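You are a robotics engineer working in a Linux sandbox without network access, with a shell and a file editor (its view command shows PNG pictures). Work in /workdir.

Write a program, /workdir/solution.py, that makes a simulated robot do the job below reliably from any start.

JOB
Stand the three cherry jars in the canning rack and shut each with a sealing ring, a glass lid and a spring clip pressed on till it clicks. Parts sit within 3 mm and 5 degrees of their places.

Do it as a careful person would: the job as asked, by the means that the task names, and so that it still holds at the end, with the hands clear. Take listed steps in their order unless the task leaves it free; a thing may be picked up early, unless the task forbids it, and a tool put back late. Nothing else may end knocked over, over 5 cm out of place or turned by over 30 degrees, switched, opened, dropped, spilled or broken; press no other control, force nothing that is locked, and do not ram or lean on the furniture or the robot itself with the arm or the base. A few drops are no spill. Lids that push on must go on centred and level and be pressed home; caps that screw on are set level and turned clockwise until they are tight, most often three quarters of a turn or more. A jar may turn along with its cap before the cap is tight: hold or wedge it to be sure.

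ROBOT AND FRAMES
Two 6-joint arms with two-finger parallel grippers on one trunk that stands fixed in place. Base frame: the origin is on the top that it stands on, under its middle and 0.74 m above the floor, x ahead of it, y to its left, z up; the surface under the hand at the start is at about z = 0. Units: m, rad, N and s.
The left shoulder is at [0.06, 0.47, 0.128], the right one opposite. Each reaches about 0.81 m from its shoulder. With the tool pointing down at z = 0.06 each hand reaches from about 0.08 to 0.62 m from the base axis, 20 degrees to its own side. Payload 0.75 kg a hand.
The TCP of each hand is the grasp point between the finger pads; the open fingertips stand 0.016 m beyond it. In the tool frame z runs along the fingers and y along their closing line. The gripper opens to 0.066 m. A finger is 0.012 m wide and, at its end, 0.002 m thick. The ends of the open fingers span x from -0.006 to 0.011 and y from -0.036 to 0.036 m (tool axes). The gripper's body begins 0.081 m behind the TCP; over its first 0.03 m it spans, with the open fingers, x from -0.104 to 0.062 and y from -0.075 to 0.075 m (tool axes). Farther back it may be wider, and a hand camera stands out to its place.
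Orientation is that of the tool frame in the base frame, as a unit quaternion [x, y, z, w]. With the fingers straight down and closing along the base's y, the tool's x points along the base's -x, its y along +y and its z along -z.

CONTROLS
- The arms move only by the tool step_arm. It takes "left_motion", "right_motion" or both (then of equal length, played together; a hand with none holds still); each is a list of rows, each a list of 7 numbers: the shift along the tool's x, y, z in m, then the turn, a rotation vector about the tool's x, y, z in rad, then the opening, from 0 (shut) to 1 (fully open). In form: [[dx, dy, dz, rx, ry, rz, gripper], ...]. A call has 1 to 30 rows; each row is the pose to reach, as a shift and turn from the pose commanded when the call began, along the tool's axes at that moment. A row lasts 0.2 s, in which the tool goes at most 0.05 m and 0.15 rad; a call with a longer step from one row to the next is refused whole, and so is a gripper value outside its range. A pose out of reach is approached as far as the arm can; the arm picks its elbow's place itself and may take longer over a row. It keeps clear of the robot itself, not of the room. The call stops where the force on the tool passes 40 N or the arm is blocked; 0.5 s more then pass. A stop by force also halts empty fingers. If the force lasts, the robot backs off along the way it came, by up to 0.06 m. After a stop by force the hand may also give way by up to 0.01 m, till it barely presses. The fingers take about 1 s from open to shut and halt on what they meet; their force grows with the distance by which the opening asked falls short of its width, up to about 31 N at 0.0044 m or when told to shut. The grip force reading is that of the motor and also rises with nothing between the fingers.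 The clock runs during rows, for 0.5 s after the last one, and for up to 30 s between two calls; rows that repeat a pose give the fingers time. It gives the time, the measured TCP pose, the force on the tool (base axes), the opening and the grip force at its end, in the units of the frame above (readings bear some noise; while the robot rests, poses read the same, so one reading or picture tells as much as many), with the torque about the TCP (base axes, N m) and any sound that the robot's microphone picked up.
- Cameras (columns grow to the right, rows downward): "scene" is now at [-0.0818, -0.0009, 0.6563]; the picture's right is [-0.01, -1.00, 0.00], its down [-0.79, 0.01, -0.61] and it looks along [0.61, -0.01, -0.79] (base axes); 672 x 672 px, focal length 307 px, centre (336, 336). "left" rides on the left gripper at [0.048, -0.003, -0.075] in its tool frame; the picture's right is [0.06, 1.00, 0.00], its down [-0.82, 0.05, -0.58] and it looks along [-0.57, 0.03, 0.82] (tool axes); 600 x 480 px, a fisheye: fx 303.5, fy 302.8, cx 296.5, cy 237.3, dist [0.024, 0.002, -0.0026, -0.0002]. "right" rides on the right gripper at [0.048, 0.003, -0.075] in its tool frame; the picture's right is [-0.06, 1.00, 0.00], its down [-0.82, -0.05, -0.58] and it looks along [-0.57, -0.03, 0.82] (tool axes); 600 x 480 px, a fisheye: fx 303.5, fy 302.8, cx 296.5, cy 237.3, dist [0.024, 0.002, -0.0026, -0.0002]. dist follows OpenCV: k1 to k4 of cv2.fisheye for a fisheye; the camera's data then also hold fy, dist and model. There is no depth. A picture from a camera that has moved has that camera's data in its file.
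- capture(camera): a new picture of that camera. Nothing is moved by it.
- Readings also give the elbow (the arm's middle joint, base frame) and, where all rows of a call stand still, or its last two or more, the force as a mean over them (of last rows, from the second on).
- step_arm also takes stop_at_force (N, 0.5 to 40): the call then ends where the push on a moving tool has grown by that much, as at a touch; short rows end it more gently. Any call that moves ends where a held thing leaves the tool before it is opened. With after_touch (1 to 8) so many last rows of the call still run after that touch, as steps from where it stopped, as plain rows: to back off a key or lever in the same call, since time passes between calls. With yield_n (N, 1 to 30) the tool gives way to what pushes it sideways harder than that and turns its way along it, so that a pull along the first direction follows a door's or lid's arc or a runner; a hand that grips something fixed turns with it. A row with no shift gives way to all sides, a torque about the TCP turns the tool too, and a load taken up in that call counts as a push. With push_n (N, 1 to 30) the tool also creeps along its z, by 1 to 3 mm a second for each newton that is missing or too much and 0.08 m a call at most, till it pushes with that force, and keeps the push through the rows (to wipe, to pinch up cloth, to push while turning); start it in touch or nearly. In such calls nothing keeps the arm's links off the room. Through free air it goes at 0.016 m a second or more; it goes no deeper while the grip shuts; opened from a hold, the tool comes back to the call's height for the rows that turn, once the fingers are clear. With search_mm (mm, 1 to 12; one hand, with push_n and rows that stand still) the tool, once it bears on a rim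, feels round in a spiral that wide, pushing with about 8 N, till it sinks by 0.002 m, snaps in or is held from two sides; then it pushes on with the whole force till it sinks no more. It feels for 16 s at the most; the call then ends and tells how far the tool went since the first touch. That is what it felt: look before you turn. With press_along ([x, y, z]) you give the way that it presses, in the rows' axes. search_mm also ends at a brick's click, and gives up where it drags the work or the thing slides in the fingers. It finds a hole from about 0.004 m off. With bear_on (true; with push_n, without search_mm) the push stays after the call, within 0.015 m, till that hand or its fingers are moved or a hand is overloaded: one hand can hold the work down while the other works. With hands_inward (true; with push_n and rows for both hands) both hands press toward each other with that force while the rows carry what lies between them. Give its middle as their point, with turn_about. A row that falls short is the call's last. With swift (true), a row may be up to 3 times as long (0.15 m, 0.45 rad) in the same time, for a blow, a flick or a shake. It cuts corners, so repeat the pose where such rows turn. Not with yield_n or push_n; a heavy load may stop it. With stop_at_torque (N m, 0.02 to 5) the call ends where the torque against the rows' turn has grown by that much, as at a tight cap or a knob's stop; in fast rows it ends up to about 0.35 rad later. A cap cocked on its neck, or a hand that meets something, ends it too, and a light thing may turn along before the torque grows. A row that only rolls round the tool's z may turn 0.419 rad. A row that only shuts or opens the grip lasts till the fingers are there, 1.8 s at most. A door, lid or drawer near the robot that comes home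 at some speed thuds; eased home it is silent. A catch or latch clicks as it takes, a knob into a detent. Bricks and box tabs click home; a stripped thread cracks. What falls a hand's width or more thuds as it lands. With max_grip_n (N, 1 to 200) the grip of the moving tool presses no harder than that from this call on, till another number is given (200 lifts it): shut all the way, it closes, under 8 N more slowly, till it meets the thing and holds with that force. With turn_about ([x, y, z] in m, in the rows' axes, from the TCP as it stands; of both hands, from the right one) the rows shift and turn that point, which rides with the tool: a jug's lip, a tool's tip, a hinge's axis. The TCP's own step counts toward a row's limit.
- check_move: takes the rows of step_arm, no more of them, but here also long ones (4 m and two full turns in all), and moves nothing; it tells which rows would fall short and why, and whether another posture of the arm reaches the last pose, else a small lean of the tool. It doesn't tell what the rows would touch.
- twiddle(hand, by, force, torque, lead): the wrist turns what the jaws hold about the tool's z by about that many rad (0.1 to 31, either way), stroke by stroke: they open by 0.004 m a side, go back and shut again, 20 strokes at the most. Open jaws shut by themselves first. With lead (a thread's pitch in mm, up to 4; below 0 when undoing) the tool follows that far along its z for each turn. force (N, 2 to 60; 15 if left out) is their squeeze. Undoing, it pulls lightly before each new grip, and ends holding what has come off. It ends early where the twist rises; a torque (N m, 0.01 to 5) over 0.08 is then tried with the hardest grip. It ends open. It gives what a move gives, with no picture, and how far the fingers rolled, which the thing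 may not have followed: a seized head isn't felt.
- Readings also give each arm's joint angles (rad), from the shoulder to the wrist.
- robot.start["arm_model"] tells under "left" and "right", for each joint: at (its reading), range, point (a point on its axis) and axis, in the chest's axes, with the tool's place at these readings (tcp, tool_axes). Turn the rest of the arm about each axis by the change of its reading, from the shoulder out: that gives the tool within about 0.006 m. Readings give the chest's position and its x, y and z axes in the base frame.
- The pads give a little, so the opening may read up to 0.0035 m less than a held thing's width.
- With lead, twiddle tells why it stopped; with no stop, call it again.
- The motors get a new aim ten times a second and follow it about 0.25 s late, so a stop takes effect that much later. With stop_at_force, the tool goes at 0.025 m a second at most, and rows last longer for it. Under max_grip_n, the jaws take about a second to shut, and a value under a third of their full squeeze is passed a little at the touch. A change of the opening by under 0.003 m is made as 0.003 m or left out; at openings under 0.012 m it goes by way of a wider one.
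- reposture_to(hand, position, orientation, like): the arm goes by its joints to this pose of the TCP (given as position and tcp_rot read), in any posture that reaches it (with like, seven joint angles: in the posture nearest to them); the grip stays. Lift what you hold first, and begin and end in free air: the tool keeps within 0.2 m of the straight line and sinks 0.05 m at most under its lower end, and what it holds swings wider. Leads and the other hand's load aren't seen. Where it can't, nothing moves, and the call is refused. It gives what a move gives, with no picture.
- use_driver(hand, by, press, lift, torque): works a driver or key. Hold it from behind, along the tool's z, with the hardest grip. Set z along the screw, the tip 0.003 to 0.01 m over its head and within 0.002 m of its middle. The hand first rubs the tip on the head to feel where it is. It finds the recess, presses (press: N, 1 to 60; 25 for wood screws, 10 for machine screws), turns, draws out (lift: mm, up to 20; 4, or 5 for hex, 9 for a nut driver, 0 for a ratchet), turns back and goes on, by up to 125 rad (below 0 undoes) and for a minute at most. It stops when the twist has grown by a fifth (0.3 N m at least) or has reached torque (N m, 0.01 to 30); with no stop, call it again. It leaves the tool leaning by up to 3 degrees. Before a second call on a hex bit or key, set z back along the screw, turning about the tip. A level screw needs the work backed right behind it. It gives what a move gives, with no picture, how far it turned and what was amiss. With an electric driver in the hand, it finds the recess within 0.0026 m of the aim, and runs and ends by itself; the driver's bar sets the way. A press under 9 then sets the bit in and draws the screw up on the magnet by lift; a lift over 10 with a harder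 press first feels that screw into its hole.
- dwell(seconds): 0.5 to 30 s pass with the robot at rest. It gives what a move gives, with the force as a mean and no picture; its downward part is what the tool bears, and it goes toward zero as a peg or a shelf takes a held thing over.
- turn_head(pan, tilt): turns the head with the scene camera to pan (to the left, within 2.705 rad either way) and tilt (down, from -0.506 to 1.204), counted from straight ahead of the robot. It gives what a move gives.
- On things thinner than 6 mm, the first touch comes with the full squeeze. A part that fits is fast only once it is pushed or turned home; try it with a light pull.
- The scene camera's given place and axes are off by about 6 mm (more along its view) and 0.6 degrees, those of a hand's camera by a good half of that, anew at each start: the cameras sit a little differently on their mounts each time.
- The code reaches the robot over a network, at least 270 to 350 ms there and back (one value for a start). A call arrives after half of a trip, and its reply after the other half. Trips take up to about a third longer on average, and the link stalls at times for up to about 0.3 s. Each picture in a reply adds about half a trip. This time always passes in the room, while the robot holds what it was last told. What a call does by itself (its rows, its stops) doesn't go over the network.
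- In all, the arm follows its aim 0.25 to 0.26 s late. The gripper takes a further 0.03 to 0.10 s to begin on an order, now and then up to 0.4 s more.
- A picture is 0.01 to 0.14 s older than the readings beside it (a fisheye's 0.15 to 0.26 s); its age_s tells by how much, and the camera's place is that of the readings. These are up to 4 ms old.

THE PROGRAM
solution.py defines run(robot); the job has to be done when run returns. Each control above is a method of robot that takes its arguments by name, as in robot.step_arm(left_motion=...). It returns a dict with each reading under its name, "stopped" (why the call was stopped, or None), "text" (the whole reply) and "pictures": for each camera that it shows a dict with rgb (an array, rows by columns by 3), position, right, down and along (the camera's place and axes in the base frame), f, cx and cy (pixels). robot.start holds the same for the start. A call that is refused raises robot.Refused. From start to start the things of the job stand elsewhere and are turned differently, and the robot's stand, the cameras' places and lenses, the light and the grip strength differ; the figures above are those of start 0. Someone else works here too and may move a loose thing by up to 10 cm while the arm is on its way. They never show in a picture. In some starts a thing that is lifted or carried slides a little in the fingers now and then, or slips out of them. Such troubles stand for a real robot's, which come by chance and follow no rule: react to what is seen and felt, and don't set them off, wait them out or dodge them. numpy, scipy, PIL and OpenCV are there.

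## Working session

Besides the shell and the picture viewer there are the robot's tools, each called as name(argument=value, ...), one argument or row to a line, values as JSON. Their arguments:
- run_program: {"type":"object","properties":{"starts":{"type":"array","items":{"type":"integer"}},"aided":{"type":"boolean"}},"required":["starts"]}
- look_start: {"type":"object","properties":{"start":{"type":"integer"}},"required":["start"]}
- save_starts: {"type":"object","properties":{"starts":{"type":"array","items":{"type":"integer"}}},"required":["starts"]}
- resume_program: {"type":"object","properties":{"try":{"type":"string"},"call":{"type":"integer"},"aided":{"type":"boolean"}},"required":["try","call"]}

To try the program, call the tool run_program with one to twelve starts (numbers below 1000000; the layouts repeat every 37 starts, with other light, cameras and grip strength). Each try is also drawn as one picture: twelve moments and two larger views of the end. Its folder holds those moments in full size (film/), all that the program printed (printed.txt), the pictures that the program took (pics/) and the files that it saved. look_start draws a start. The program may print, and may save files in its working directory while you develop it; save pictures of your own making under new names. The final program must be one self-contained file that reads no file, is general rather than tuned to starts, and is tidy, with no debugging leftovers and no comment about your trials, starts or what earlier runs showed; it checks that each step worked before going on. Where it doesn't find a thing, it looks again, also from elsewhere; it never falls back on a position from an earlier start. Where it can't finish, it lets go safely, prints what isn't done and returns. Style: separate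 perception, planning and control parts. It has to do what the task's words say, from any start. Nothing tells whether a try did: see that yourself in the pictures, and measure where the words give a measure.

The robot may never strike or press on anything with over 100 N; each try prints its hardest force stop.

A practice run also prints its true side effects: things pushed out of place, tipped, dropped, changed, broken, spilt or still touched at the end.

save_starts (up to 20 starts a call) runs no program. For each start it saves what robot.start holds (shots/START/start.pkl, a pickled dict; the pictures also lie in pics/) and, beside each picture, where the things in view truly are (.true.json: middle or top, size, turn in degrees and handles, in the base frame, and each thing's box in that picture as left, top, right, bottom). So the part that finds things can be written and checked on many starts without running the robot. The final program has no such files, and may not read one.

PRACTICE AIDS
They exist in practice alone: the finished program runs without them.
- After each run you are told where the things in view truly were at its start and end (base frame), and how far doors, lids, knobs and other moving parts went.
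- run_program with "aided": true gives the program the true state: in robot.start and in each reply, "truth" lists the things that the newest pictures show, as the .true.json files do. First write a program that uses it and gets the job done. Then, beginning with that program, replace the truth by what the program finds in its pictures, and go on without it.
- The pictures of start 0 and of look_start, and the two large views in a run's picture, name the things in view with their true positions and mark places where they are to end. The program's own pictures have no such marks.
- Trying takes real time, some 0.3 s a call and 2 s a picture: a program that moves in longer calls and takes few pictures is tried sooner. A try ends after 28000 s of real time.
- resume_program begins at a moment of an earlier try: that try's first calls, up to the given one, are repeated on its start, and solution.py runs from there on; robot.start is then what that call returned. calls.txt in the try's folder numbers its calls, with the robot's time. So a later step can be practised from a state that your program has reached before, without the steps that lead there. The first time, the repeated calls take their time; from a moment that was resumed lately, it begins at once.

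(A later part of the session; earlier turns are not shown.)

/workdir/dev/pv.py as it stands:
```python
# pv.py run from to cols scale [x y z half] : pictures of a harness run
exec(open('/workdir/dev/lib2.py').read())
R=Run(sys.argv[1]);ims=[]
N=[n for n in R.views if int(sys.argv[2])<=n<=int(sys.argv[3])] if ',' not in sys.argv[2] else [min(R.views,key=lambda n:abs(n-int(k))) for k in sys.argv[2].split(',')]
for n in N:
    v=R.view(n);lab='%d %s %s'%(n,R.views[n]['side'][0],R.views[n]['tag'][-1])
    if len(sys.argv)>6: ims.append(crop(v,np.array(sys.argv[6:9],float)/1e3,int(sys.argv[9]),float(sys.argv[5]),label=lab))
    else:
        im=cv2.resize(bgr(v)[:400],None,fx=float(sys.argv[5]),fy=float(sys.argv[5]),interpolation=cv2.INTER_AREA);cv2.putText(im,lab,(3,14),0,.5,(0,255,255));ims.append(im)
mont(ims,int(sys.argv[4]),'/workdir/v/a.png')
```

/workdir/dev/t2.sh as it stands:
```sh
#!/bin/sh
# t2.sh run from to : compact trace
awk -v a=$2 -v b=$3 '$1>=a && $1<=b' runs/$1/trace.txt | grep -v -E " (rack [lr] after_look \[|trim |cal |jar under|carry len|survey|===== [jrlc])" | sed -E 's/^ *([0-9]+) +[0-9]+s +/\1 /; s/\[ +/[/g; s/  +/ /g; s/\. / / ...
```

run_program(
  starts=[123,124,125,126,127,128,129,130,131,132,133,134],
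  aided=true,
)

```text
start 123: the program ran to its end; ended at 1582 s after 713 calls; force stops 0; side effects: none; picture: runs/046_start123/film.png
truly, at the start (base frame, m): canning rack middle [0.308, 0.102, 0.023], turned -92.0 degrees; open cherry jar middle [0.212, 0.306, 0.042], turned 61.0 degrees; sealing ring middle [0.278, -0.105, 0.022], turned -90.0 degrees; glass lid middle [0.186, -0.342, 0.01], turned 145.0 degrees; open cherry jar middle [0.104, 0.277, 0.042], turned -69.0 degrees; sealing ring middle [0.278, -0.195, 0.022], turned -90.0 degrees; glass lid middle [0.106, -0.161, 0.01], turned 89.0 degrees; open cherry jar middle [0.163, 0.586, 0.042], turned -33.0 degrees; sealing ring middle [0.278, -0.285, 0.022], turned -90.0 degrees; glass lid middle [0.582, -0.272, 0.01], turned 150.0 degrees; spring clip middle [0.362, 0.576, 0.007], turned 175.0 degrees; spring clip middle [0.388, 0.525, 0.015], turned 133.0 degrees; spring clip middle [0.204, 0.481, 0.007], turned -132.0 degrees; ring board middle [0.323, -0.195, 0.011], turned -90.0 degrees; leaflet middle [0.593, 0.143, 0.133], turned -105.0 degrees; clip board middle [0.372, 0.403, 0.019], turned -95.0 degrees
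truly, at the end (base frame, m): canning rack middle [0.308, 0.102, 0.023], turned -92.0 degrees; open cherry jar middle [0.274, 0.049, 0.052], turned 30.0 degrees; sealing ring middle [0.37, 0.094, 0.094], turned 177.0 degrees; glass lid middle [0.274, 0.049, 0.096], turned -37.0 degrees; open cherry jar middle [0.279, 0.157, 0.052], turned -62.0 degrees; sealing ring middle [0.279, 0.152, 0.094], turned 178.0 degrees; glass lid middle [0.37, 0.098, 0.096], turned -140.0 degrees; open cherry jar middle [0.37, 0.099, 0.052], turned 95.0 degrees; sealing ring middle [0.276, 0.054, 0.094], turned -17.0 degrees; glass lid middle [0.279, 0.157, 0.096], turned 139.0 degrees; spring clip middle [0.37, 0.099, 0.099], turned -3.0 degrees; spring clip middle [0.279, 0.157, 0.099], turned 178.0 degrees; spring clip middle [0.274, 0.049, 0.099], turned -17.0 degrees; clip board middle [0.372, 0.403, 0.019], turned -95.0 degrees; canning pot middle [0.628, 0.56, 0.085], turned -90.0 degrees
clip for cup 1: it has moved
All three jars are in the rack and shut.

start 124: the program ran to its end; ended at 1607 s after 690 calls; force stops 0; side effects: none; picture: runs/046_start124/film.png
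truly, at the start (base frame, m): canning rack middle [0.395, -0.002, 0.023], turned -96.0 degrees; open cherry jar middle [0.169, 0.266, 0.042], turned 81.0 degrees; sealing ring middle [0.278, -0.205, 0.022], turned -90.0 degrees; glass lid middle [0.476, -0.184, 0.01], turned 33.0 degrees; open cherry jar middle [0.127, 0.038, 0.042], turned -18.0 degrees; sealing ring middle [0.278, -0.295, 0.022], turned -90.0 degrees; glass lid middle [0.129, -0.319, 0.01], turned 155.0 degrees; open cherry jar middle [0.235, 0.424, 0.042], turned 94.0 degrees; sealing ring middle [0.278, -0.385, 0.022], turned -90.0 degrees; glass lid middle [0.392, -0.419, 0.018], turned -135.0 degrees; spring clip middle [0.47, 0.259, 0.013], turned -171.0 degrees; spring clip middle [0.497, 0.192, 0.011], turned 25.0 degrees; spring clip middle [0.299, 0.212, 0.007], turned -134.0 degrees; ring board middle [0.323, -0.295, 0.011], turned -90.0 degrees; clip board middle [0.413, 0.287, 0.019], turned -83.0 degrees; leaflet middle [0.673, 0.015, 0.133], turned -89.0 degrees
truly, at the end (base frame, m): canning rack middle [0.395, -0.002, 0.023], turned -96.0 degrees; open cherry jar middle [0.358, -0.052, 0.052], turned 92.0 degrees; sealing ring middle [0.371, 0.051, 0.094], turned -168.0 degrees; glass lid middle [0.457, -0.009, 0.096], turned -59.0 degrees; open cherry jar middle [0.456, -0.009, 0.052], turned -67.0 degrees; sealing ring middle [0.452, -0.01, 0.094], turned 111.0 degrees; glass lid middle [0.358, -0.052, 0.096], turned 75.0 degrees; open cherry jar middle [0.37, 0.056, 0.052], turned 56.0 degrees; sealing ring middle [0.363, -0.05, 0.094], turned -66.0 degrees; glass lid middle [0.369, 0.056, 0.096], turned 24.0 degrees; spring clip middle [0.358, -0.052, 0.099], turned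 114.0 degrees; spring clip middle [0.37, 0.056, 0.099], turned 8.0 degrees; spring clip middle [0.456, -0.009, 0.099], turned 113.0 degrees; ring board middle [0.323, -0.295, 0.011], turned -90.0 degrees; clip board middle [0.412, 0.287, 0.019], turned -83.0 degrees; canning pot middle [0.628, 0.46, 0.085], turned -90.0 degrees
All three jars are in the rack and shut.

start 125: the program ran to its end; ended at 1970 s after 844 calls; force stops 0; side effects: none; picture: runs/046_start125/film.png
truly, at the start (base frame, m): canning rack middle [0.312, 0.001, 0.023], turned -102.0 degrees; open cherry jar middle [0.109, 0.155, 0.042], turned 14.0 degrees; sealing ring middle [0.228, -0.205, 0.022], turned -90.0 degrees; glass lid middle [0.457, -0.482, 0.01], turned -123.0 degrees; open cherry jar middle [0.14, 0.286, 0.042], turned -71.0 degrees; sealing ring middle [0.228, -0.295, 0.022], turned -90.0 degrees; glass lid middle [0.065, -0.151, 0.01], turned 103.0 degrees; open cherry jar middle [0.234, 0.482, 0.042], turned -83.0 degrees; sealing ring middle [0.228, -0.385, 0.022], turned -90.0 degrees; glass lid middle [0.319, -0.239, 0.018], turned -33.0 degrees; spring clip middle [0.378, 0.487, 0.007], turned 169.0 degrees; spring clip middle [0.4, 0.42, 0.011], turned 10.0 degrees; spring clip middle [0.301, 0.266, 0.013], turned 123.0 degrees; ring board middle [0.273, -0.295, 0.011], turned -90.0 degrees; leaflet middle [0.62, 0.057, 0.133], turned -89.0 degrees; clip board middle [0.345, 0.334, 0.019], turned -82.0 degrees
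truly, at the end (base frame, m): canning rack middle [0.312, 0.001, 0.023], turned -102.0 degrees; open cherry jar middle [0.373, -0.011, 0.052], turned 168.0 degrees; sealing ring middle [0.369, -0.013, 0.094], turned 112.0 degrees; glass lid middle [0.373, -0.011, 0.096], turned 151.0 degrees; open cherry jar middle [0.292, 0.06, 0.052], turned -72.0 degrees; sealing ring middle [0.294, 0.056, 0.094], turned -159.0 degrees; glass lid middle [0.271, -0.045, 0.096], turned 72.0 degrees; open cherry jar middle [0.271, -0.046, 0.052], turned -154.0 degrees; sealing ring middle [0.266, -0.048, 0.094], turned 109.0 degrees; glass lid middle [0.291, 0.061, 0.096], turned -136.0 degrees; spring clip middle [0.271, -0.046, 0.099], turned -72.0 degrees; spring clip middle [0.292, 0.06, 0.099], turned 19.0 degrees; spring clip middle [0.373, -0.011, 0.099], turned -72.0 degrees; clip board middle [0.345, 0.334, 0.019], turned -82.0 degrees; ring board middle [0.273, -0.295, 0.011], turned -90.0 degrees; canning pot middle [0.578, 0.46, 0.085], turned -90.0 degrees
jar for cup 3: it does not go down on to its seat
clip for cup 3: it has moved
clip for cup 3: the left arm was stopped: stopped in row 19 (left hand): the held thing left the tool; the commanded pose is now the measured one
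clip for cup 3: it has fallen
All three jars are in the rack and shut.

start 126: the program ran to its end; ended at 1899 s after 789 calls; force stops 0; side effects: none; picture: runs/046_start126/film.png
truly, at the start (base frame, m): canning rack middle [0.343, 0.115, 0.023], turned -172.0 degrees; open cherry jar middle [0.242, 0.606, 0.042], turned -145.0 degrees; sealing ring middle [0.26, -0.096, 0.022], turned -89.0 degrees; glass lid middle [0.554, -0.17, 0.01], turned 48.0 degrees; open cherry jar middle [0.228, 0.5, 0.042], turned -19.0 degrees; sealing ring middle [0.262, -0.186, 0.022], turned -89.0 degrees; glass lid middle [0.429, -0.376, 0.01], turned 78.0 degrees; open cherry jar middle [0.265, 0.391, 0.042], turned -132.0 degrees; sealing ring middle [0.264, -0.276, 0.022], turned -89.0 degrees; glass lid middle [0.386, -0.072, 0.018], turned 57.0 degrees; spring clip middle [0.461, 0.344, 0.007], turned -83.0 degrees; spring clip middle [0.396, 0.498, 0.015], turned 66.0 degrees; spring clip middle [0.434, 0.536, 0.007], turned -100.0 degrees; ring board middle [0.307, -0.185, 0.011], turned -89.0 degrees; leaflet middle [0.617, 0.11, 0.133], turned -88.0 degrees; clip board middle [0.368, 0.423, 0.019], turned -87.0 degrees
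truly, at the end (base frame, m): canning rack middle [0.343, 0.115, 0.023], turned -172.0 degrees; open cherry jar middle [0.285, 0.138, 0.052], turned -34.0 degrees; sealing ring middle [0.392, 0.159, 0.094], turned -8.0 degrees; glass lid middle [0.352, 0.053, 0.096], turned 26.0 degrees; open cherry jar middle [0.392, 0.154, 0.052], turned 94.0 degrees; sealing ring middle [0.351, 0.05, 0.094], turned 172.0 degrees; glass lid middle [0.286, 0.138, 0.096], turned -114.0 degrees; open cherry jar middle [0.352, 0.054, 0.052], turned 7.0 degrees; sealing ring middle [0.286, 0.133, 0.094], turned -171.0 degrees; glass lid middle [0.392, 0.154, 0.096], turned 12.0 degrees; spring clip middle [0.285, 0.138, 0.099], turned -172.0 degrees; spring clip middle [0.392, 0.154, 0.099], turned 172.0 degrees; spring clip middle [0.352, 0.054, 0.099], turned -8.0 degrees; clip board middle [0.368, 0.422, 0.019], turned -87.0 degrees; canning pot middle [0.628, 0.56, 0.085], turned -90.0 degrees
clip for cup 2: it has moved
clip for cup 2: it has moved
clip for cup 2: the left arm was stopped: stopped in row 7 (left hand): the held thing left the tool; the commanded pose is now the measured one
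clip for cup 2: it has fallen
clip for cup 1: the left arm was stopped: stopped in row 21 (left hand): the held thing left the tool; the commanded pose is now the measured one
clip for cup 1: it has fallen
All three jars are in the rack and shut.

start 127: the program ran to its end; ended at 1702 s after 715 calls; force stops 0; side effects: none; picture: runs/046_start127/film.png
truly, at the start (base frame, m): canning rack middle [0.357, -0.116, 0.023], turned -93.0 degrees; open cherry jar middle [0.163, 0.022, 0.042], turned 86.0 degrees; sealing ring middle [0.278, -0.305, 0.022], turned -90.0 degrees; glass lid middle [0.497, -0.301, 0.01], turned 29.0 degrees; open cherry jar middle [0.271, 0.171, 0.042], turned 22.0 degrees; sealing ring middle [0.278, -0.395, 0.022], turned -90.0 degrees; glass lid middle [0.117, -0.315, 0.01], turned -136.0 degrees; open cherry jar middle [0.159, 0.287, 0.042], turned -122.0 degrees; sealing ring middle [0.278, -0.485, 0.022], turned -90.0 degrees; glass lid middle [0.499, -0.384, 0.01], turned -180.0 degrees; spring clip middle [0.391, 0.055, 0.014], turned 17.0 degrees; spring clip middle [0.3, 0.353, 0.007], turned -112.0 degrees; spring clip middle [0.458, 0.28, 0.007], turned 97.0 degrees; clip board middle [0.388, 0.195, 0.019], turned -90.0 degrees; ring board middle [0.323, -0.395, 0.011], turned -90.0 degrees; leaflet middle [0.672, -0.085, 0.133], turned -91.0 degrees
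truly, at the end (base frame, m): canning rack middle [0.357, -0.116, 0.023], turned -94.0 degrees; open cherry jar middle [0.322, -0.168, 0.052], turned 73.0 degrees; sealing ring middle [0.324, -0.163, 0.094], turned -19.0 degrees; glass lid middle [0.322, -0.167, 0.096], turned 7.0 degrees; open cherry jar middle [0.419, -0.119, 0.052], turned 82.0 degrees; sealing ring middle [0.334, -0.058, 0.094], turned -64.0 degrees; glass lid middle [0.33, -0.061, 0.096], turned 19.0 degrees; open cherry jar middle [0.329, -0.06, 0.052], turned -125.0 degrees; sealing ring middle [0.415, -0.117, 0.094], turned 57.0 degrees; glass lid middle [0.419, -0.12, 0.096], turned -144.0 degrees; spring clip middle [0.329, -0.06, 0.099], turned 117.0 degrees; spring clip middle [0.419, -0.119, 0.099], turned -123.0 degrees; spring clip middle [0.322, -0.168, 0.099], turned 162.0 degrees; ring board middle [0.323, -0.395, 0.011], turned -90.0 degrees
jar for cup 2: it has moved
All three jars are in the rack and shut.

start 128: the program ran to its end; ended at 1621 s after 694 calls; force stops 0; side effects: none; picture: runs/046_start128/film.png
truly, at the start (base frame, m): canning rack middle [0.366, -0.016, 0.023], turned -95.0 degrees; open cherry jar middle [0.267, 0.274, 0.042], turned -143.0 degrees; sealing ring middle [0.278, -0.205, 0.022], turned -90.0 degrees; glass lid middle [0.492, -0.269, 0.01], turned -40.0 degrees; open cherry jar middle [0.107, 0.094, 0.042], turned 130.0 degrees; sealing ring middle [0.278, -0.295, 0.022], turned -90.0 degrees; glass lid middle [0.136, -0.159, 0.01], turned 117.0 degrees; open cherry jar middle [0.239, 0.468, 0.042], turned 163.0 degrees; sealing ring middle [0.278, -0.385, 0.022], turned -90.0 degrees; glass lid middle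 [0.157, -0.336, 0.01], turned 107.0 degrees; spring clip middle [0.371, 0.205, 0.013], turned 31.0 degrees; spring clip middle [0.187, 0.371, 0.007], turned -72.0 degrees; spring clip middle [0.447, 0.415, 0.015], turned -117.0 degrees; ring board middle [0.323, -0.295, 0.011], turned -90.0 degrees; clip board middle [0.419, 0.286, 0.019], turned -85.0 degrees; leaflet middle [0.643, 0.039, 0.133], turned -87.0 degrees
truly, at the end (base frame, m): canning rack middle [0.366, -0.016, 0.023], turned -95.0 degrees; open cherry jar middle [0.33, -0.067, 0.052], turned -144.0 degrees; sealing ring middle [0.341, 0.035, 0.094], turned -169.0 degrees; glass lid middle [0.34, 0.039, 0.096], turned -107.0 degrees; open cherry jar middle [0.34, 0.04, 0.052], turned 171.0 degrees; sealing ring middle [0.334, -0.065, 0.094], turned -64.0 degrees; glass lid middle [0.429, -0.022, 0.096], turned 5.0 degrees; open cherry jar middle [0.428, -0.021, 0.052], turned -145.0 degrees; sealing ring middle [0.423, -0.022, 0.094], turned 101.0 degrees; glass lid middle [0.329, -0.068, 0.096], turned -78.0 degrees; spring clip middle [0.33, -0.067, 0.099], turned 115.0 degrees; spring clip middle [0.428, -0.021, 0.099], turned -80.0 degrees; spring clip middle [0.34, 0.04, 0.099], turned 9.0 degrees; ring board middle [0.322, -0.295, 0.011], turned -90.0 degrees; clip board middle [0.416, 0.286, 0.019], turned -84.0 degrees
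All three jars are in the rack and shut.

start 129: the program ran to its end; ended at 1757 s after 775 calls; force stops 0; side effects: none; picture: runs/046_start129/film.png
truly, at the start (base frame, m): canning rack middle [0.292, 0.09, 0.023], turned -85.0 degrees; open cherry jar middle [0.24, 0.269, 0.042], turned -141.0 degrees; sealing ring middle [0.226, -0.127, 0.022], turned -107.0 degrees; glass lid middle [0.312, -0.21, 0.018], turned 163.0 degrees; open cherry jar middle [0.161, 0.363, 0.042], turned -9.0 degrees; sealing ring middle [0.199, -0.213, 0.022], turned -107.0 degrees; glass lid middle [0.474, -0.03, 0.01], turned 113.0 degrees; open cherry jar middle [0.254, 0.472, 0.042], turned 68.0 degrees; sealing ring middle [0.173, -0.299, 0.022], turned -107.0 degrees; glass lid middle [0.432, -0.135, 0.01], turned -98.0 degrees; spring clip middle [0.463, 0.322, 0.015], turned 107.0 degrees; spring clip middle [0.37, 0.393, 0.011], turned 83.0 degrees; spring clip middle [0.128, 0.222, 0.007], turned 24.0 degrees; clip board middle [0.43, 0.388, 0.019], turned -99.0 degrees; leaflet middle [0.642, 0.115, 0.133], turned -88.0 degrees; ring board middle [0.243, -0.226, 0.011], turned -107.0 degrees
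truly, at the end (base frame, m): canning rack middle [0.293, 0.09, 0.023], turned -85.0 degrees; open cherry jar middle [0.257, 0.141, 0.052], turned -141.0 degrees; sealing ring middle [0.353, 0.091, 0.094], turned 167.0 degrees; glass lid middle [0.256, 0.14, 0.096], turned -38.0 degrees; open cherry jar middle [0.354, 0.096, 0.052], turned -72.0 degrees; sealing ring middle [0.269, 0.031, 0.094], turned -144.0 degrees; glass lid middle [0.265, 0.035, 0.096], turned 124.0 degrees; open cherry jar middle [0.266, 0.034, 0.052], turned -109.0 degrees; sealing ring middle [0.257, 0.136, 0.094], turned -175.0 degrees; glass lid middle [0.355, 0.095, 0.096], turned 19.0 degrees; spring clip middle [0.257, 0.141, 0.099], turned -175.0 degrees; spring clip middle [0.354, 0.096, 0.099], turned 169.0 degrees; spring clip middle [0.266, 0.034, 0.099], turned -145.0 degrees; clip board middle [0.43, 0.388, 0.019], turned -99.0 degrees; canning pot middle [0.628, 0.56, 0.085], turned -90.0 degrees
jar for cup 2: it is not where it was seen
ring for cup 2: it does not sit as it should
lid for cup 2: the right arm was stopped: stopped in row 6 (right hand): the held thing left the tool; the commanded pose is now the measured one
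lid for cup 2: it has fallen
All three jars are in the rack and shut.

start 130: the program ran to its end; ended at 1598 s after 674 calls; force stops 0; side effects: none; picture: runs/046_start130/film.png
truly, at the start (base frame, m): canning rack middle [0.379, -0.111, 0.023], turned 177.0 degrees; open cherry jar middle [0.268, 0.311, 0.042], turned -75.0 degrees; sealing ring middle [0.278, -0.305, 0.022], turned -90.0 degrees; glass lid middle [0.093, -0.131, 0.01], turned 129.0 degrees; open cherry jar middle [0.207, 0.09, 0.042], turned 24.0 degrees; sealing ring middle [0.278, -0.395, 0.022], turned -90.0 degrees; glass lid middle [0.389, -0.341, 0.018], turned 169.0 degrees; open cherry jar middle [0.296, 0.075, 0.042], turned 178.0 degrees; sealing ring middle [0.278, -0.485, 0.022], turned -90.0 degrees; glass lid middle [0.186, -0.574, 0.01], turned -78.0 degrees; spring clip middle [0.435, 0.368, 0.007], turned 137.0 degrees; spring clip middle [0.461, 0.205, 0.007], turned -106.0 degrees; spring clip middle [0.171, 0.276, 0.007], turned 147.0 degrees; ring board middle [0.323, -0.395, 0.011], turned -90.0 degrees; canning pot middle [0.628, 0.36, 0.085], turned -90.0 degrees; clip board middle [0.388, 0.195, 0.019], turned -90.0 degrees
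truly, at the end (base frame, m): canning rack middle [0.379, -0.111, 0.023], turned 177.0 degrees; open cherry jar middle [0.435, -0.082, 0.052], turned 156.0 degrees; sealing ring middle [0.331, -0.075, 0.094], turned -64.0 degrees; glass lid middle [0.375, -0.173, 0.096], turned 15.0 degrees; open cherry jar middle [0.375, -0.173, 0.052], turned 3.0 degrees; sealing ring middle [0.378, -0.168, 0.094], turned -34.0 degrees; glass lid middle [0.327, -0.077, 0.096], turned -23.0 degrees; open cherry jar middle [0.327, -0.077, 0.052], turned 158.0 degrees; sealing ring middle [0.431, -0.082, 0.094], turned 84.0 degrees; glass lid middle [0.435, -0.082, 0.096], turned 169.0 degrees; spring clip middle [0.327, -0.077, 0.099], turned -64.0 degrees; spring clip middle [0.435, -0.082, 0.099], turned -94.0 degrees; spring clip middle [0.375, -0.173, 0.099], turned -34.0 degrees; ring board middle [0.323, -0.395, 0.011], turned -90.0 degrees
All three jars are in the rack and shut.

start 131: the program ran to its end; ended at 1639 s after 697 calls; force stops 0; side effects: none; picture: runs/046_start131/film.png
truly, at the start (base frame, m): canning rack middle [0.308, -0.067, 0.023], turned 86.0 degrees; open cherry jar middle [0.124, -0.018, 0.042], turned -149.0 degrees; sealing ring middle [0.228, -0.255, 0.022], turned -90.0 degrees; glass lid middle [0.39, -0.297, 0.014], turned 118.0 degrees; open cherry jar middle [0.24, 0.237, 0.042], turned 54.0 degrees; sealing ring middle [0.228, -0.345, 0.022], turned -90.0 degrees; glass lid middle [0.11, -0.165, 0.01], turned -105.0 degrees; open cherry jar middle [0.172, 0.329, 0.042], turned -83.0 degrees; sealing ring middle [0.228, -0.435, 0.022], turned -90.0 degrees; glass lid middle [0.446, -0.408, 0.01],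 turned -180.0 degrees; spring clip middle [0.121, 0.097, 0.007], turned 29.0 degrees; spring clip middle [0.415, 0.202, 0.007], turned 69.0 degrees; spring clip middle [0.271, 0.365, 0.007], turned 90.0 degrees; ring board middle [0.273, -0.345, 0.011], turned -90.0 degrees; clip board middle [0.338, 0.245, 0.019], turned -90.0 degrees; leaflet middle [0.616, -0.033, 0.133], turned -92.0 degrees
truly, at the end (base frame, m): canning rack middle [0.308, -0.067, 0.023], turned 86.0 degrees; open cherry jar middle [0.342, -0.016, 0.052], turned -120.0 degrees; sealing ring middle [0.337, -0.017, 0.094], turned 102.0 degrees; glass lid middle [0.335, -0.123, 0.096], turned 41.0 degrees; open cherry jar middle [0.335, -0.123, 0.052], turned -71.0 degrees; sealing ring middle [0.25, -0.061, 0.094], turned -65.0 degrees; glass lid middle [0.245, -0.064, 0.096], turned 125.0 degrees; open cherry jar middle [0.245, -0.064, 0.052], turned -113.0 degrees; sealing ring middle [0.339, -0.12, 0.094], turned -47.0 degrees; glass lid middle [0.342, -0.017, 0.096], turned 23.0 degrees; spring clip middle [0.245, -0.064, 0.099], turned 117.0 degrees; spring clip middle [0.335, -0.123, 0.099], turned 133.0 degrees; spring clip middle [0.342, -0.016, 0.099], turned -79.0 degrees; ring board middle [0.273, -0.345, 0.011], turned -90.0 degrees; canning pot middle [0.578, 0.41, 0.085], turned -90.0 degrees; clip board middle [0.338, 0.245, 0.019], turned -90.0 degrees
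clip for cup 2: it has moved
All three jars are in the rack and shut.

start 132: the program ran to its end; ended at 1611 s after 705 calls; force stops 0; side effects: none; picture: runs/046_start132/film.png
truly, at the start (base frame, m): canning rack middle [0.328, 0.089, 0.023], turned 176.0 degrees; open cherry jar middle [0.051, 0.27, 0.042], turned 150.0 degrees; sealing ring middle [0.332, -0.107, 0.022], turned -104.0 degrees; glass lid middle [0.167, -0.3, 0.01], turned 127.0 degrees; open cherry jar middle [0.218, 0.382, 0.042], turned -29.0 degrees; sealing ring middle [0.311, -0.195, 0.022], turned -104.0 degrees; glass lid middle [0.428, -0.191, 0.018], turned 170.0 degrees; open cherry jar middle [0.244, 0.515, 0.042], turned -149.0 degrees; sealing ring middle [0.29, -0.282, 0.022], turned -104.0 degrees; glass lid middle [0.419, -0.32, 0.018], turned 99.0 degrees; spring clip middle [0.464, 0.48, 0.007], turned 88.0 degrees; spring clip middle [0.424, 0.376, 0.015], turned -134.0 degrees; spring clip middle [0.436, 0.29, 0.012], turned 69.0 degrees; ring board middle [0.355, -0.206, 0.011], turned -104.0 degrees; leaflet middle [0.642, 0.132, 0.133], turned -91.0 degrees; clip board middle [0.388, 0.395, 0.019], turned -90.0 degrees
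truly, at the end (base frame, m): canning rack middle [0.328, 0.089, 0.023], turned 176.0 degrees; open cherry jar middle [0.277, 0.123, 0.052], turned 129.0 degrees; sealing ring middle [0.383, 0.111, 0.094], turned 177.0 degrees; glass lid middle [0.324, 0.028, 0.096], turned 100.0 degrees; open cherry jar middle [0.384, 0.116, 0.052], turned -59.0 degrees; sealing ring middle [0.276, 0.118, 0.094], turned 174.0 degrees; glass lid middle [0.383, 0.116, 0.096], turned 70.0 degrees; open cherry jar middle [0.323, 0.027, 0.052], turned 122.0 degrees; sealing ring middle [0.325, 0.023, 0.094], turned -169.0 degrees; glass lid middle [0.277, 0.122, 0.096], turned -101.0 degrees; spring clip middle [0.277, 0.123, 0.099], turned -4.0 degrees; spring clip middle [0.323, 0.027, 0.099], turned 11.0 degrees; spring clip middle [0.384, 0.116, 0.099], turned -4.0 degrees; clip board middle [0.386, 0.395, 0.019], turned -90.0 degrees; canning pot middle [0.628, 0.56, 0.085], turned -90.0 degrees
All three jars are in the rack and shut.

start 133: the program ran to its end; ended at 1577 s after 658 calls; force stops 0; side effects: none; picture: runs/046_start133/film.png
truly, at the start (base frame, m): canning rack middle [0.385, -0.105, 0.023], turned -8.0 degrees; open cherry jar middle [0.167, -0.059, 0.042], turned 105.0 degrees; sealing ring middle [0.211, -0.373, 0.022], turned -73.0 degrees; glass lid middle [0.142, -0.165, 0.01], turned -143.0 degrees; open cherry jar middle [0.082, 0.289, 0.042], turned -133.0 degrees; sealing ring middle [0.238, -0.459, 0.022], turned -73.0 degrees; glass lid middle [0.493, -0.298, 0.01], turned -2.0 degrees; open cherry jar middle [0.281, 0.288, 0.042], turned -143.0 degrees; sealing ring middle [0.265, -0.545, 0.022], turned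 -73.0 degrees; glass lid middle [0.404, -0.543, 0.018], turned -109.0 degrees; spring clip middle [0.182, 0.105, 0.007], turned 71.0 degrees; spring clip middle [0.214, 0.183, 0.007], turned 156.0 degrees; spring clip middle [0.42, 0.172, 0.015], turned 0.0 degrees; ring board middle [0.281, -0.445, 0.011], turned -73.0 degrees; clip board middle [0.44, 0.224, 0.019], turned -85.0 degrees; leaflet middle [0.667, -0.058, 0.133], turned -88.0 degrees
truly, at the end (base frame, m): canning rack middle [0.385, -0.105, 0.023], turned -8.0 degrees; open cherry jar middle [0.433, -0.143, 0.052], turned 5.0 degrees; sealing ring middle [0.389, -0.044, 0.094], turned 97.0 degrees; glass lid middle [0.326, -0.128, 0.096], turned 114.0 degrees; open cherry jar middle [0.394, -0.044, 0.052], turned 5.0 degrees; sealing ring middle [0.322, -0.129, 0.094], turned 97.0 degrees; glass lid middle [0.433, -0.144, 0.096], turned 79.0 degrees; open cherry jar middle [0.327, -0.128, 0.052], turned -68.0 degrees; sealing ring middle [0.435, -0.139, 0.094], turned -25.0 degrees; glass lid middle [0.394, -0.043, 0.096], turned -96.0 degrees; spring clip middle [0.433, -0.143, 0.099], turned 157.0 degrees; spring clip middle [0.327, -0.128, 0.099], turned -83.0 degrees; spring clip middle [0.394, -0.044, 0.099], turned 98.0 degrees; ring board middle [0.281, -0.445, 0.011], turned -72.0 degrees
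All three jars are in the rack and shut.

start 134: the program ran to its end; ended at 1611 s after 710 calls; force stops 0; side effects: none; picture: runs/046_start134/film.png
truly, at the start (base frame, m): canning rack middle [0.235, -0.115, 0.023], turned 84.0 degrees; open cherry jar middle [0.283, 0.093, 0.042], turned 49.0 degrees; sealing ring middle [0.278, -0.305, 0.022], turned -90.0 degrees; glass lid middle [0.156, -0.357, 0.01], turned 79.0 degrees; open cherry jar middle [0.242, 0.245, 0.042], turned -28.0 degrees; sealing ring middle [0.278, -0.395, 0.022], turned -90.0 degrees; glass lid middle [0.436, -0.285, 0.015], turned 53.0 degrees; open cherry jar middle [0.123, 0.058, 0.042], turned 88.0 degrees; sealing ring middle [0.278, -0.485, 0.022], turned -90.0 degrees; glass lid middle [0.219, -0.603, 0.01], turned 74.0 degrees; spring clip middle [0.386, 0.308, 0.014], turned 102.0 degrees; spring clip middle [0.359, 0.204, 0.007], turned 111.0 degrees; spring clip middle [0.18, 0.315, 0.007], turned -174.0 degrees; canning pot middle [0.628, 0.36, 0.085], turned -90.0 degrees; ring board middle [0.323, -0.395, 0.011], turned -90.0 degrees; clip board middle [0.428, 0.169, 0.019], turned -86.0 degrees
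truly, at the end (base frame, m): canning rack middle [0.235, -0.115, 0.023], turned 84.0 degrees; open cherry jar middle [0.261, -0.172, 0.052], turned 27.0 degrees; sealing ring middle [0.275, -0.063, 0.094], turned -66.0 degrees; glass lid middle [0.261, -0.173, 0.096], turned -140.0 degrees; open cherry jar middle [0.173, -0.11, 0.052], turned -65.0 degrees; sealing ring middle [0.264, -0.169, 0.094], turned -35.0 degrees; glass lid middle [0.174, -0.11, 0.096], turned 87.0 degrees; open cherry jar middle [0.271, -0.065, 0.052], turned 126.0 degrees; sealing ring middle [0.177, -0.109, 0.094], turned -81.0 degrees; glass lid middle [0.27, -0.065, 0.096], turned 37.0 degrees; spring clip middle [0.271, -0.065, 0.099], turned 114.0 degrees; spring clip middle [0.173, -0.11, 0.099], turned 100.0 degrees; spring clip middle [0.261, -0.172, 0.099], turned 146.0 degrees; ring board middle [0.323, -0.395, 0.011], turned -90.0 degrees
All three jars are in the rack and shut.
```

```bash
cd /workdir; for s in 123 125 126 127 129 131; do echo == $s; grep -n TROUBLE runs/046_start$s/trace.txt | cut -c1-90; done; echo; n=$(grep "does not go down" runs/046_start125/trace.txt | awk '{print $1}'); sh dev/t2.sh 046_start125 $((n-45)) $((n+45)); n=$(grep "does not sit" runs/046_start129/trace.txt | awk '{print $1}'); echo; sh dev/t2.sh 046_start129 $((n-30)) $((n+45))
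```

```text
== 123
283: 621 1368s TROUBLE it has moved ['pick', 'confirm']
== 125
45: 156  348s TROUBLE it does not go down on to its seat ['bring', 'seat']
240: 558 1242s TROUBLE it has moved ['pick', 'confirm']
250: 578 1312s TROUBLE the left arm was stopped: stopped in row 19 (left hand): the held t
251: 580 1316s TROUBLE it has fallen ['let_go', 'release']
== 126
186: 430  999s TROUBLE it has moved ['pick', 'confirm']
190: 444 1052s TROUBLE it has moved ['pick', 'confirm']
200: 463 1104s TROUBLE the left arm was stopped: stopped in row 7 (left hand): the held th
201: 465 1109s TROUBLE it has fallen ['let_go', 'release']
311: 677 1630s TROUBLE the left arm was stopped: stopped in row 21 (left hand): the held t
312: 679 1634s TROUBLE it has fallen ['let_go', 'release']
== 127
37: 144  355s TROUBLE it has moved ['pick', 'confirm']
== 129
20: 112  266s TROUBLE it is not where it was seen ['bring', 'prepare']
125: 327  724s TROUBLE it does not sit as it should ['seat', 'accept']
199: 468 1038s TROUBLE the right arm was stopped: stopped in row 6 (right hand): the held 
200: 470 1043s TROUBLE it has fallen ['let_go', 'release']
== 131
198: 466 1067s TROUBLE it has moved ['pick', 'confirm']

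111 shut w 53.8
112 picked w 54.7 hold [0.1 0 -0.7]
118 held 0.17 shift [0.8 -0.3 1.3] rot [1 -3.8 1.5] at [370 -20 95] tilt 5 err [2 -2.4 22.9] T(tilt 4 z [27 116])
125 lower [10.3 -14.6 40 ]
132 held 0.04 shift [1.4 0.1 1 ] rot [0.4 -4.3 0.2] at [372 -18 93] tilt 5 err [7.6 -10.9 21.4] T(tilt 22 z [21 124])
140 lower [9.8 -14.3 38.9]
147 held 0.01 shift [4 0.3 -1.2] rot [-0.7 -0.5 0 ] at [370 -14 94] tilt 1 err [9.3 -12.7 18.1] T(tilt 33 z [23 129])
155 lower [8.9 -14.1 38 ]
156 TROUBLE it does not go down on to its seat
160 held 0.00 shift [2.2 0.5 -0.6] rot [0.8 -2.1 0.4] at [122 -1 77] tilt 2 err [-21.2 12.4 11.7] T(tilt 43 z [12 119])
164 lower [-6.9 -3.3 3.9]
175 inspect jar r 2 0.41 at [131 -14 27] tilt 19 err [-0.1 1.8 -0.6] T(tilt 89 z [-5 60])
175 move right g17 stage [77.5 -60 ] cost 3.30 lean 4/15
182 lower [-0.7 -0 -0.9]
183 shut w 54.1
184 picked w 54.1 hold [-0.6 0 -0.9]
188 held 0.42 shift [0.8 0.1 -1.3] rot [-0 -0.7 -0.3] at [122 -61 64] tilt 15 err [-0.5 1.8 0.5] T(tilt 91 z [27 99])
190 lower [0 1.6 0.2]
199 inspect jar r 2 0.36 at [119 -66 29] tilt 18 err [-1 1.6 1.7] T(tilt 88 z [-13 68])
199 move right g12 stage [120 -60] cost 1.79 lean 34/50

298 inspect ring r 2 0.80 at [201 -211 22] tilt 0 err [2.6 -0.5 0.3] T(tilt 0 z [20 23])
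298 move right g0 final cost 0.16 lean 0/0
305 lower [-1 -1.8 -0.9]
306 shut w 9.2
307 picked w 9.2 hold [-0.5 0 -0.9]
310 held 0.78 shift [0.3 0 -1.9] rot [-0.4 -2.7 0.8] at [267 30 117] tilt 3 err [-1.2 0.6 0 ] T(tilt 1 z [115 119])
313 lower [0.1 -0.9 -2.2]
327 NOT SEATED ring 0.78 off [0 -0.2 1.6] at [267 30 95] tilt 4 err [-0.5 -0 -0.4] T(tilt 3 z [91 98])
327 TROUBLE it does not sit as it should
334 inspect ring l 2 0.80 at [268 30 95] tilt 3 err [-0.1 -0.2 -0.2] T(tilt 3 z [91 98])
334 move left g1 final cost 0.12 lean 9/12
342 lower [0 0.1 -0.2]
343 shut w 9.2
344 picked w 9.2 hold [-0.1 0 -0.2]
347 held 0.77 shift [-0.4 0.3 -2 ] rot [0.7 0.8 -0.4] at [267 30 119] tilt 1 err [-0.7 0.3 -0.6] T(tilt 1 z [117 122])
351 lower [0.2 0 0.4]
358 rack l after_look none
358 SEATED ring 0.78 off [0.1 -0 0.6] at [268 33 94] tilt 0 err [-0.9 0.6 -0.2] T(tilt 0 z [92 95])
365 inspect lid r 2 0.64 at [314 -208 18] tilt 0 err [2.1 0.2 0.3] T(tilt 0 z [8 27])
365 move right g5 final cost 0.30 lean 31/31
371 lower [-1 -1.5 -0.2]
372 shut w 54.8
```

```bash
cd /workdir; awk '$1>=100 && $1<=166' runs/046_start125/trace.txt | cut -c1-170; cd dev; export OMP_NUM_THREADS=1; python3 pv.py 046_start125 108 162 4 0.62
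```

```text
 104  232s inspect jar l 2 0.60 at [109. 154.  42.] tilt 0 err [1.6 2.9 0.5] T(tilt 0 z [ 0. 85.])
 104  232s move left g1 final cost 0.08 lean 12/12
 109  242s    trim [ 0.5 -0.1 -0.7]
 110  245s    lower [-0.4 -0.3 -0.7]
 111  247s    shut w 53.8
 112  250s picked w 54.7 hold [ 0.1  0.  -0.7]
 112  250s    carry len 334 z [25 27 46 62 64 63 45]
 116  261s    rack r after_look [310.2  -2.5  -0.2] yaw 17.5
 118  262s    rack l after_look [310.6  -3.1  -0.1] yaw 17.5
 118  262s    held 0.17 shift [ 0.8 -0.3  1.3] rot [ 1.  -3.8  1.5] at [370. -20.  95.] tilt 5 err [ 2.  -2.4 22.9] T(tilt 4 z [ 27. 116.])
 123  276s    trim [ 0.4 -0.6 15.1]
 125  283s    lower [ 10.3 -14.6  40. ]
 126  284s    carry len 7 z [42 42 42 42 43 44 45]
 130  292s    rack r after_look [310.   -3.7  -0.9] yaw 17.5
 132  294s    rack l after_look [310.8  -3.    0.1] yaw 17.6
 132  294s    held 0.04 shift [1.4 0.1 1. ] rot [ 0.4 -4.3  0.2] at [372. -18.  93.] tilt 5 err [  7.6 -10.9  21.4] T(tilt 22 z [ 21. 124.])
 138  307s    trim [ 0.4 -0.1 14. ]
 140  315s    lower [  9.8 -14.3  38.9]
 141  316s    carry len 7 z [43 43 43 43 44 44 45]
 145  324s    rack r after_look [310.6  -3.1  -0.1] yaw 17.6
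 147  326s    rack l after_look [311.   -3.1  -0.3] yaw 17.6
 147  326s    held 0.01 shift [ 4.   0.3 -1.2] rot [-0.7 -0.5  0. ] at [370. -14.  94.] tilt 1 err [  9.3 -12.7  18.1] T(tilt 33 z [ 23. 129.])
 153  340s    trim [-0.3 -0.  13.7]
 155  347s    lower [  8.9 -14.1  38. ]
 156  348s TROUBLE it does not go down on to its seat ['bring', 'seat']
 156  348s    carry len 276 z [42 55 58 69 70 59 35]
 160  358s    held 0.00 shift [ 2.2  0.5 -0.6] rot [ 0.8 -2.1  0.4] at [122.  -1.  77.] tilt 2 err [-21.2  12.4  11.7] T(tilt 43 z [ 12. 119.])
 161  361s    trim [ 0.7 -0.6  4.3]
 164  367s    lower [-6.9 -3.3  3.9]
```

View /workdir/v/a.png

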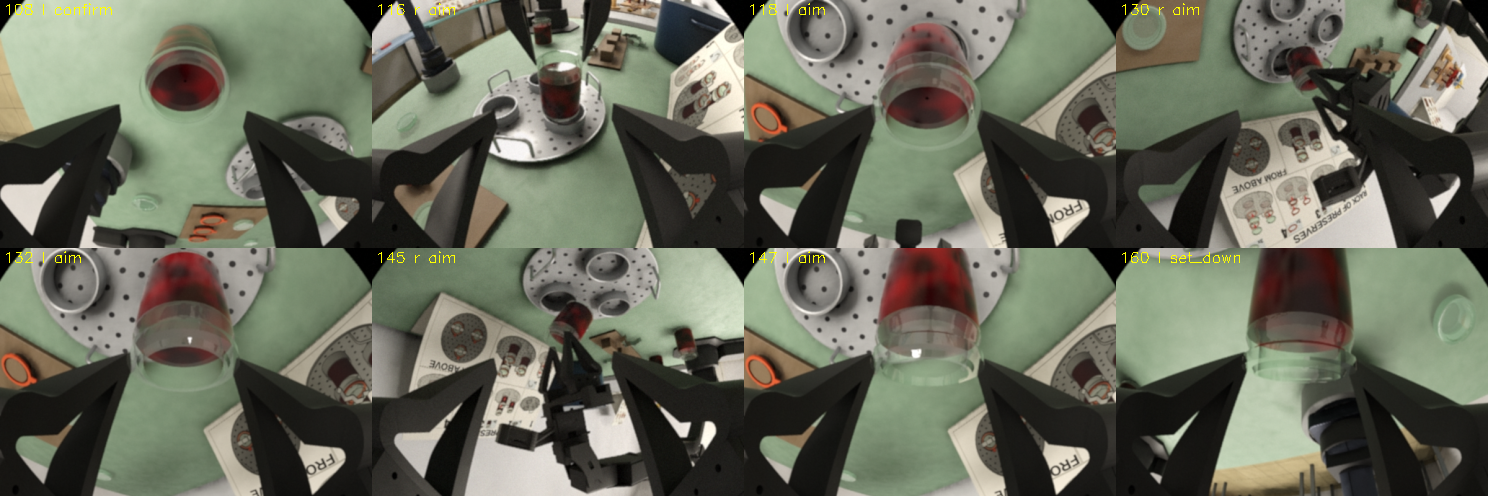

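```bash
cd /workdir; cat dev/src/60_control*
```

```text
# =====================================================================================
# Control
# =====================================================================================

class Link:
    """Calls to the robot; both arms learn from every reply, and all sounds are kept."""

    def __init__(self, robot):
        self.robot, self.start = robot, robot.start
        self.heard = []
        self.arms = {side: Arm(self, side) for side in SIDES}

    def call(self, control, **arguments):
        try:
            reply = getattr(self.robot, control)(**arguments)
        except self.robot.Refused as refusal:
            raise Trouble(f"{control} was refused: {refusal}") from None
        self.heard += [reply["heard"]] if reply.get("heard") else []
        for arm in self.arms.values():
            if arm.side + "_position" in reply:
                arm.read(reply)
        return reply

    def picture(self, camera):
        return self.call("capture", camera=camera)["pictures"][camera]

    def take_over(self):
        """Give both arms known aims; they have none at the start, nor after a stop of either."""
        for arm in self.arms.values():
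            arm.take_over()


class Arm:
    """Drives one arm, allowing for the sag and the friction of its soft joints."""

    STIFFNESS = np.array([140.0, 270.0, 240.0, 56.0, 108.0, 10.4])
    SAG = np.array([0.0, 0.0026, 0.002, 0.015, 0.012, 0.0])
    FRICTION = np.array([0.002, 0.006, 0.005, 0.0035, 0.0035, 0.0035])
    LOAD_FRICTION = np.array([0.0, 0.0011, 0.0004, 0.0, 0.002, 0.0])
    LEAST_MOVE = np.array([0.003, 0.002, 0.002, 0.001, 0.001, 0.002])
    ROW_SHIFT, ROW_TURN, MOST_ROWS = 0.048, 0.145, 30

    def __init__(self, link, side):
        self.link, self.side = link, side
        self.model = ArmModel(link.start, side)
        self.nominal = self.model.nominal
        self.opening = FULL_OPENING
        self.load, self.payload = None, 0.0
        self.aim, self.aim_known = None, False
        self.read(link.start)

    @property
    def tool(self):
        return self.model.tool(self.q)

    @property
    def holding(self):
        return abs(self.width - self.load.width) < min(0.004, 0.6 * self.load.width)

    def take(self, load):
        self.load, self.payload = load, JAR_MASS if load and load.thing.kind == "jar" else 0.0

    def read(self, reply):
        """Take the joint angles that best agree with all the readings."""
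        nominal, side = self.nominal, self.side
        coarse = np.array(reply[side + "_joint angles"])[nominal.JOINTS] * nominal.sign
        axes = Rotation.from_quat(reply[side + "_tcp_rot"]).as_matrix()

        def misfit(q):
            elbow, _, tool = nominal.chain(q)
            twist = tool[:3, :3].T @ axes
            return np.r_[(tool[:3, 3] - reply[side + "_position"]) / 1e-4,
                         (twist - twist.T)[[2, 0, 1], [1, 2, 0]] / 1.4e-3,
                         (elbow - reply[side + "_elbow"]) / 3e-4, (q - coarse) / 6e-4]

        value, slope = slopes(misfit, coarse, np.full(6, 1e-5))
        self.q = coarse - np.linalg.lstsq(slope, value, rcond=None)[0]
        self.width = reply[side + "_gripper_width"]

    def _balanced(self, q):
        """The joint command that just bears the weight of arm and payload at q."""
        own = self.nominal.gravity(q)
        return q - self.SAG * own - (self.nominal.gravity(q, self.payload) - own) / self.STIFFNESS

    def _friction(self, q):
        return self.FRICTION + self.LOAD_FRICTION * np.abs(self.nominal.gravity(q, self.payload))

    def _commands(self, path):
        """Joint commands that lead through a path, each joint pulled on by its friction."""
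        going, last, commands = np.zeros(6), self.q, []
        idle = np.abs(np.subtract(path, self.q)).max(0) < self.LEAST_MOVE
        for q in path:
            going, last = np.clip(going + (q - last) / self.LEAST_MOVE, -1, 1), q
            commands.append(np.where(idle, self._balanced(self.q), self._balanced(q) + going * self._friction(q)))
        return np.array(commands)

    def take_over(self):
        """Give the arm a known aim where it stands."""
        command = self._balanced(self.q)
        self.aim = self.nominal.forward(command)
        try:
            self.link.call("reposture_to", hand=self.side, position=self.aim[:3, 3].tolist(),
                           orientation=Rotation.from_matrix(self.aim[:3, :3]).as_quat().tolist(),
                           like=np.insert(command * self.nominal.sign, 2, 0.0).tolist())
            self.aim_known = True
        except Trouble:
            self.aim_known = False

    def _send(self, aims, **options):
        """Play aims of the tool as rows, with rows between them where they lie far apart."""
        rows, last = [], self.aim
        for aim in aims:
            count = int(max(norm(aim[:3, 3] - last[:3, 3]) / self.ROW_SHIFT,
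                            norm(to_rotvec(inv(last) @ aim)) / self.ROW_TURN)) + 1
            rows += [blend(last, aim, (k + 1) / count) for k in range(count)]
            last = aim
        for first in range(0, len(rows), self.MOST_ROWS):
            chunk = rows[first:first + self.MOST_ROWS]
            steps = inv(self.aim) @ np.array(chunk)
            motion = np.c_[steps[:, :3, 3], to_rotvec(steps), np.full(len(chunk), self.opening / FULL_OPENING)]
            reply = self.link.call("step_arm", **{self.side + "_motion": motion.tolist()}, **options)
            self.aim = chunk[-1]
            why = reply["stopped"] or next((reply[key] for key in reply if "out of reach" in key), None)
            if why:
                self.link.take_over()
                raise Trouble(f"the {self.side} arm was stopped: {why}")

    def play(self, path, bias=0.0):
        """Go through joint angles, one set a row."""
        self._send(self.nominal.forward(self._commands(path) + bias))

    def timed(self, corners, pace):
        """Rows along a path in joint space that start and end gently; pace is in metres a row."""
        dense = np.concatenate([corners[:1]] + [
            np.linspace(a, b, int(np.abs(b - a).max() / 0.04) + 2)[1:] for a, b in zip(corners, corners[1:])])
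        tools = self.nominal.forward(dense)
        lengths = np.maximum(norm(np.diff(tools[:, :3, 3], axis=0), axis=1),
                             norm(to_rotvec(inv(tools[:-1]) @ tools[1:]), axis=1) / 3.2)
        along = np.r_[0, np.cumsum(lengths + 1e-9)]
        count = max(2, int(np.ceil(along[-1] / pace)) + 1)
        speeds = np.minimum(1, np.minimum(np.arange(count) + 0.7, count - np.arange(count) - 0.3) / 1.7)
        marks = along[-1] * np.cumsum(speeds) / speeds.sum()
        return np.transpose([np.interp(marks, along, joint) for joint in dense.T])

    def travel(self, corners, pace=0.04):
        """Follow a path through free air."""
        if not self.aim_known:
            self.take_over()
        self.play(self.timed(np.asarray(corners), pace))
        if norm(self.tool[:3, 3] - self.model.tool(corners[-1])[:3, 3]) > 0.02:
            self.take_over()
            raise Trouble(f"the {self.side} arm fell short of its goal")

    def straight(self, start, goal, pace):
        """Joint angles, one set a row, along a straight line between two tool poses."""
        length = max(norm(goal[:3, 3] - start[:3, 3]), norm(to_rotvec(inv(start) @ goal)) / 3.2)
        count = max(1, int(np.ceil(length / pace - 1e-6)))
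        path = self.model.joints(np.array([blend(start, goal, (k + 1) / count) for k in range(count)]))
        if not np.all((path > self.nominal.low) & (path < self.nominal.high)):
            raise Trouble(f"a pose is out of the {self.side} arm's reach")
        return list(path)

    def shift(self, step, pace=0.006):
        """Move the tool along a straight line without turning it."""
        path = self.straight(self.tool, shifted(self.tool, step), pace)
        self.play(path + path[-1:] * 2)

    def miss(self, goal, point):
        """How far a point of the hand is from where it would be with the tool at goal."""
        return apply(self.tool, point) - apply(goal, point)

    def _turns(self, point, step, first):
        """Turns of the joints from first on that move a point of the hand by step and turn the hand least.

        A step of two numbers leaves the point's height free.
        """
        levers = self.nominal.levers(self.q, apply(self.nominal.forward(self.q), point))[first:, :len(step)]
        slope = np.r_[levers.T, 0.03 * self.nominal.axes(self.q)[1][first:].T]
        return np.r_[np.zeros(first), np.linalg.lstsq(slope, np.r_[step, 0, 0, 0], rcond=None)[0]]

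    def settle(self, goal, point, within=0.001):
        """Come down on to a pose in free air, again and again till a point of the hand is there."""
        q, above, bias = self.model.joints(goal), shifted(goal, 0.012 * Z), np.zeros(6)
        for _ in range(3):
            self.play(self.straight(self.tool, above, 0.012) + self.straight(above, goal, 0.004) + [q] * 2, bias)
            if norm(self.miss(goal, point) * (1, 1, 0.6)) < 0.003 and norm(to_rotvec(inv(goal) @ self.tool)) < 0.025:
                break
            bias += 0.7 * np.clip(q - self.q, -0.02, 0.02) * (0, 1, 1, 0, 1, 0)
        return self.trim(goal, point, within)

    def trim(self, goal, point, within):
        """Take out a small level miss with the wrist alone, which backs off to come in at an even pace."""
        rising = self.nominal.levers(self.q, apply(self.nominal.forward(self.q), point))[:, 2]
        back = np.where(rising > 0, 1, -1) * (0, 0, 0, 1, 1, 0)
        bias, upper = -back * self._friction(self.q), self._balanced(self.q)[:3]
        for attempt in range(8):
            miss = self.miss(goal, point)
            if norm(miss[:2]) < within * (1 + attempt / 12):
                break
            q = self.q + self._turns(point, -miss[:2], 3)
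            command = np.r_[upper, self._balanced(q)[3:]]
            self._send(self.nominal.forward(command + [0.016 * back, 0.006 * back, bias, bias]))
            bias = bias + (q - self.q) * np.abs(back) * max(0.3, 0.7 / (attempt + 1))
        return self.miss(goal, point)

    def lower(self, goal, point, within=0.001, up=Z):
        """Bring a point of the hand down to where it is with the tool at goal; returns the height left.

        The last millimetres are left to elbow and wrist, as the shoulder moves in jerks.
        """
        left = self.miss(goal, point) @ up
        for _ in range(3):
            if left < within:
                break
            if left > 0.006:
                self.shift(-self.miss(goal, point), 0.004)
            else:
                self.play(self.q + np.outer((0.35, 0.7, 1, 1, 1), self._turns(point, -self.miss(goal, point), 2)))
            before, left = left, self.miss(goal, point) @ up
            if left > before - 0.0005:
                break
        return left

    def rest(self):
        """Aim at where the arm stands, so that no joint is left straining against its friction."""
        self._send([self.nominal.forward(self._balanced(self.q))] * 2)

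    def grip(self, width, force=200):
        """Set the opening and wait for the fingers."""
        self.opening = float(np.clip(width, 0.0, FULL_OPENING))
        self._send([self.aim] * 3, max_grip_n=force)

    def press(self, force):
        """Push down with the fingertips on what they touch."""
        levers = self.nominal.levers(self.q, apply(self.nominal.forward(self.q), TIP))
        self._send([self.nominal.forward(self._balanced(self.q) - force * levers[:, 2] / self.STIFFNESS)] * 4)

    def look(self):
        """A picture of the hand's camera with the arm at rest."""
        self.rest()
        view = View(self.link.picture(self.side), self.model.camera(self.q))
        view.tool = self.tool
        self.hide(view, (-1, 1))
        view.clear[view.clear.shape[0] * 5 // 6:] = 0.0
        return view

    def hide(self, view, signs):
        """Leave out of a view what the fingers on these sides of the tool cover."""
        fingers = np.r_[finger_points(self.width), [(-0.06, y, -0.06) for y in (-0.08, 0.08)]]
        for sign in signs:
            view.hide(apply(self.tool, fingers[fingers[:, 1] * sign >= 0]))
```

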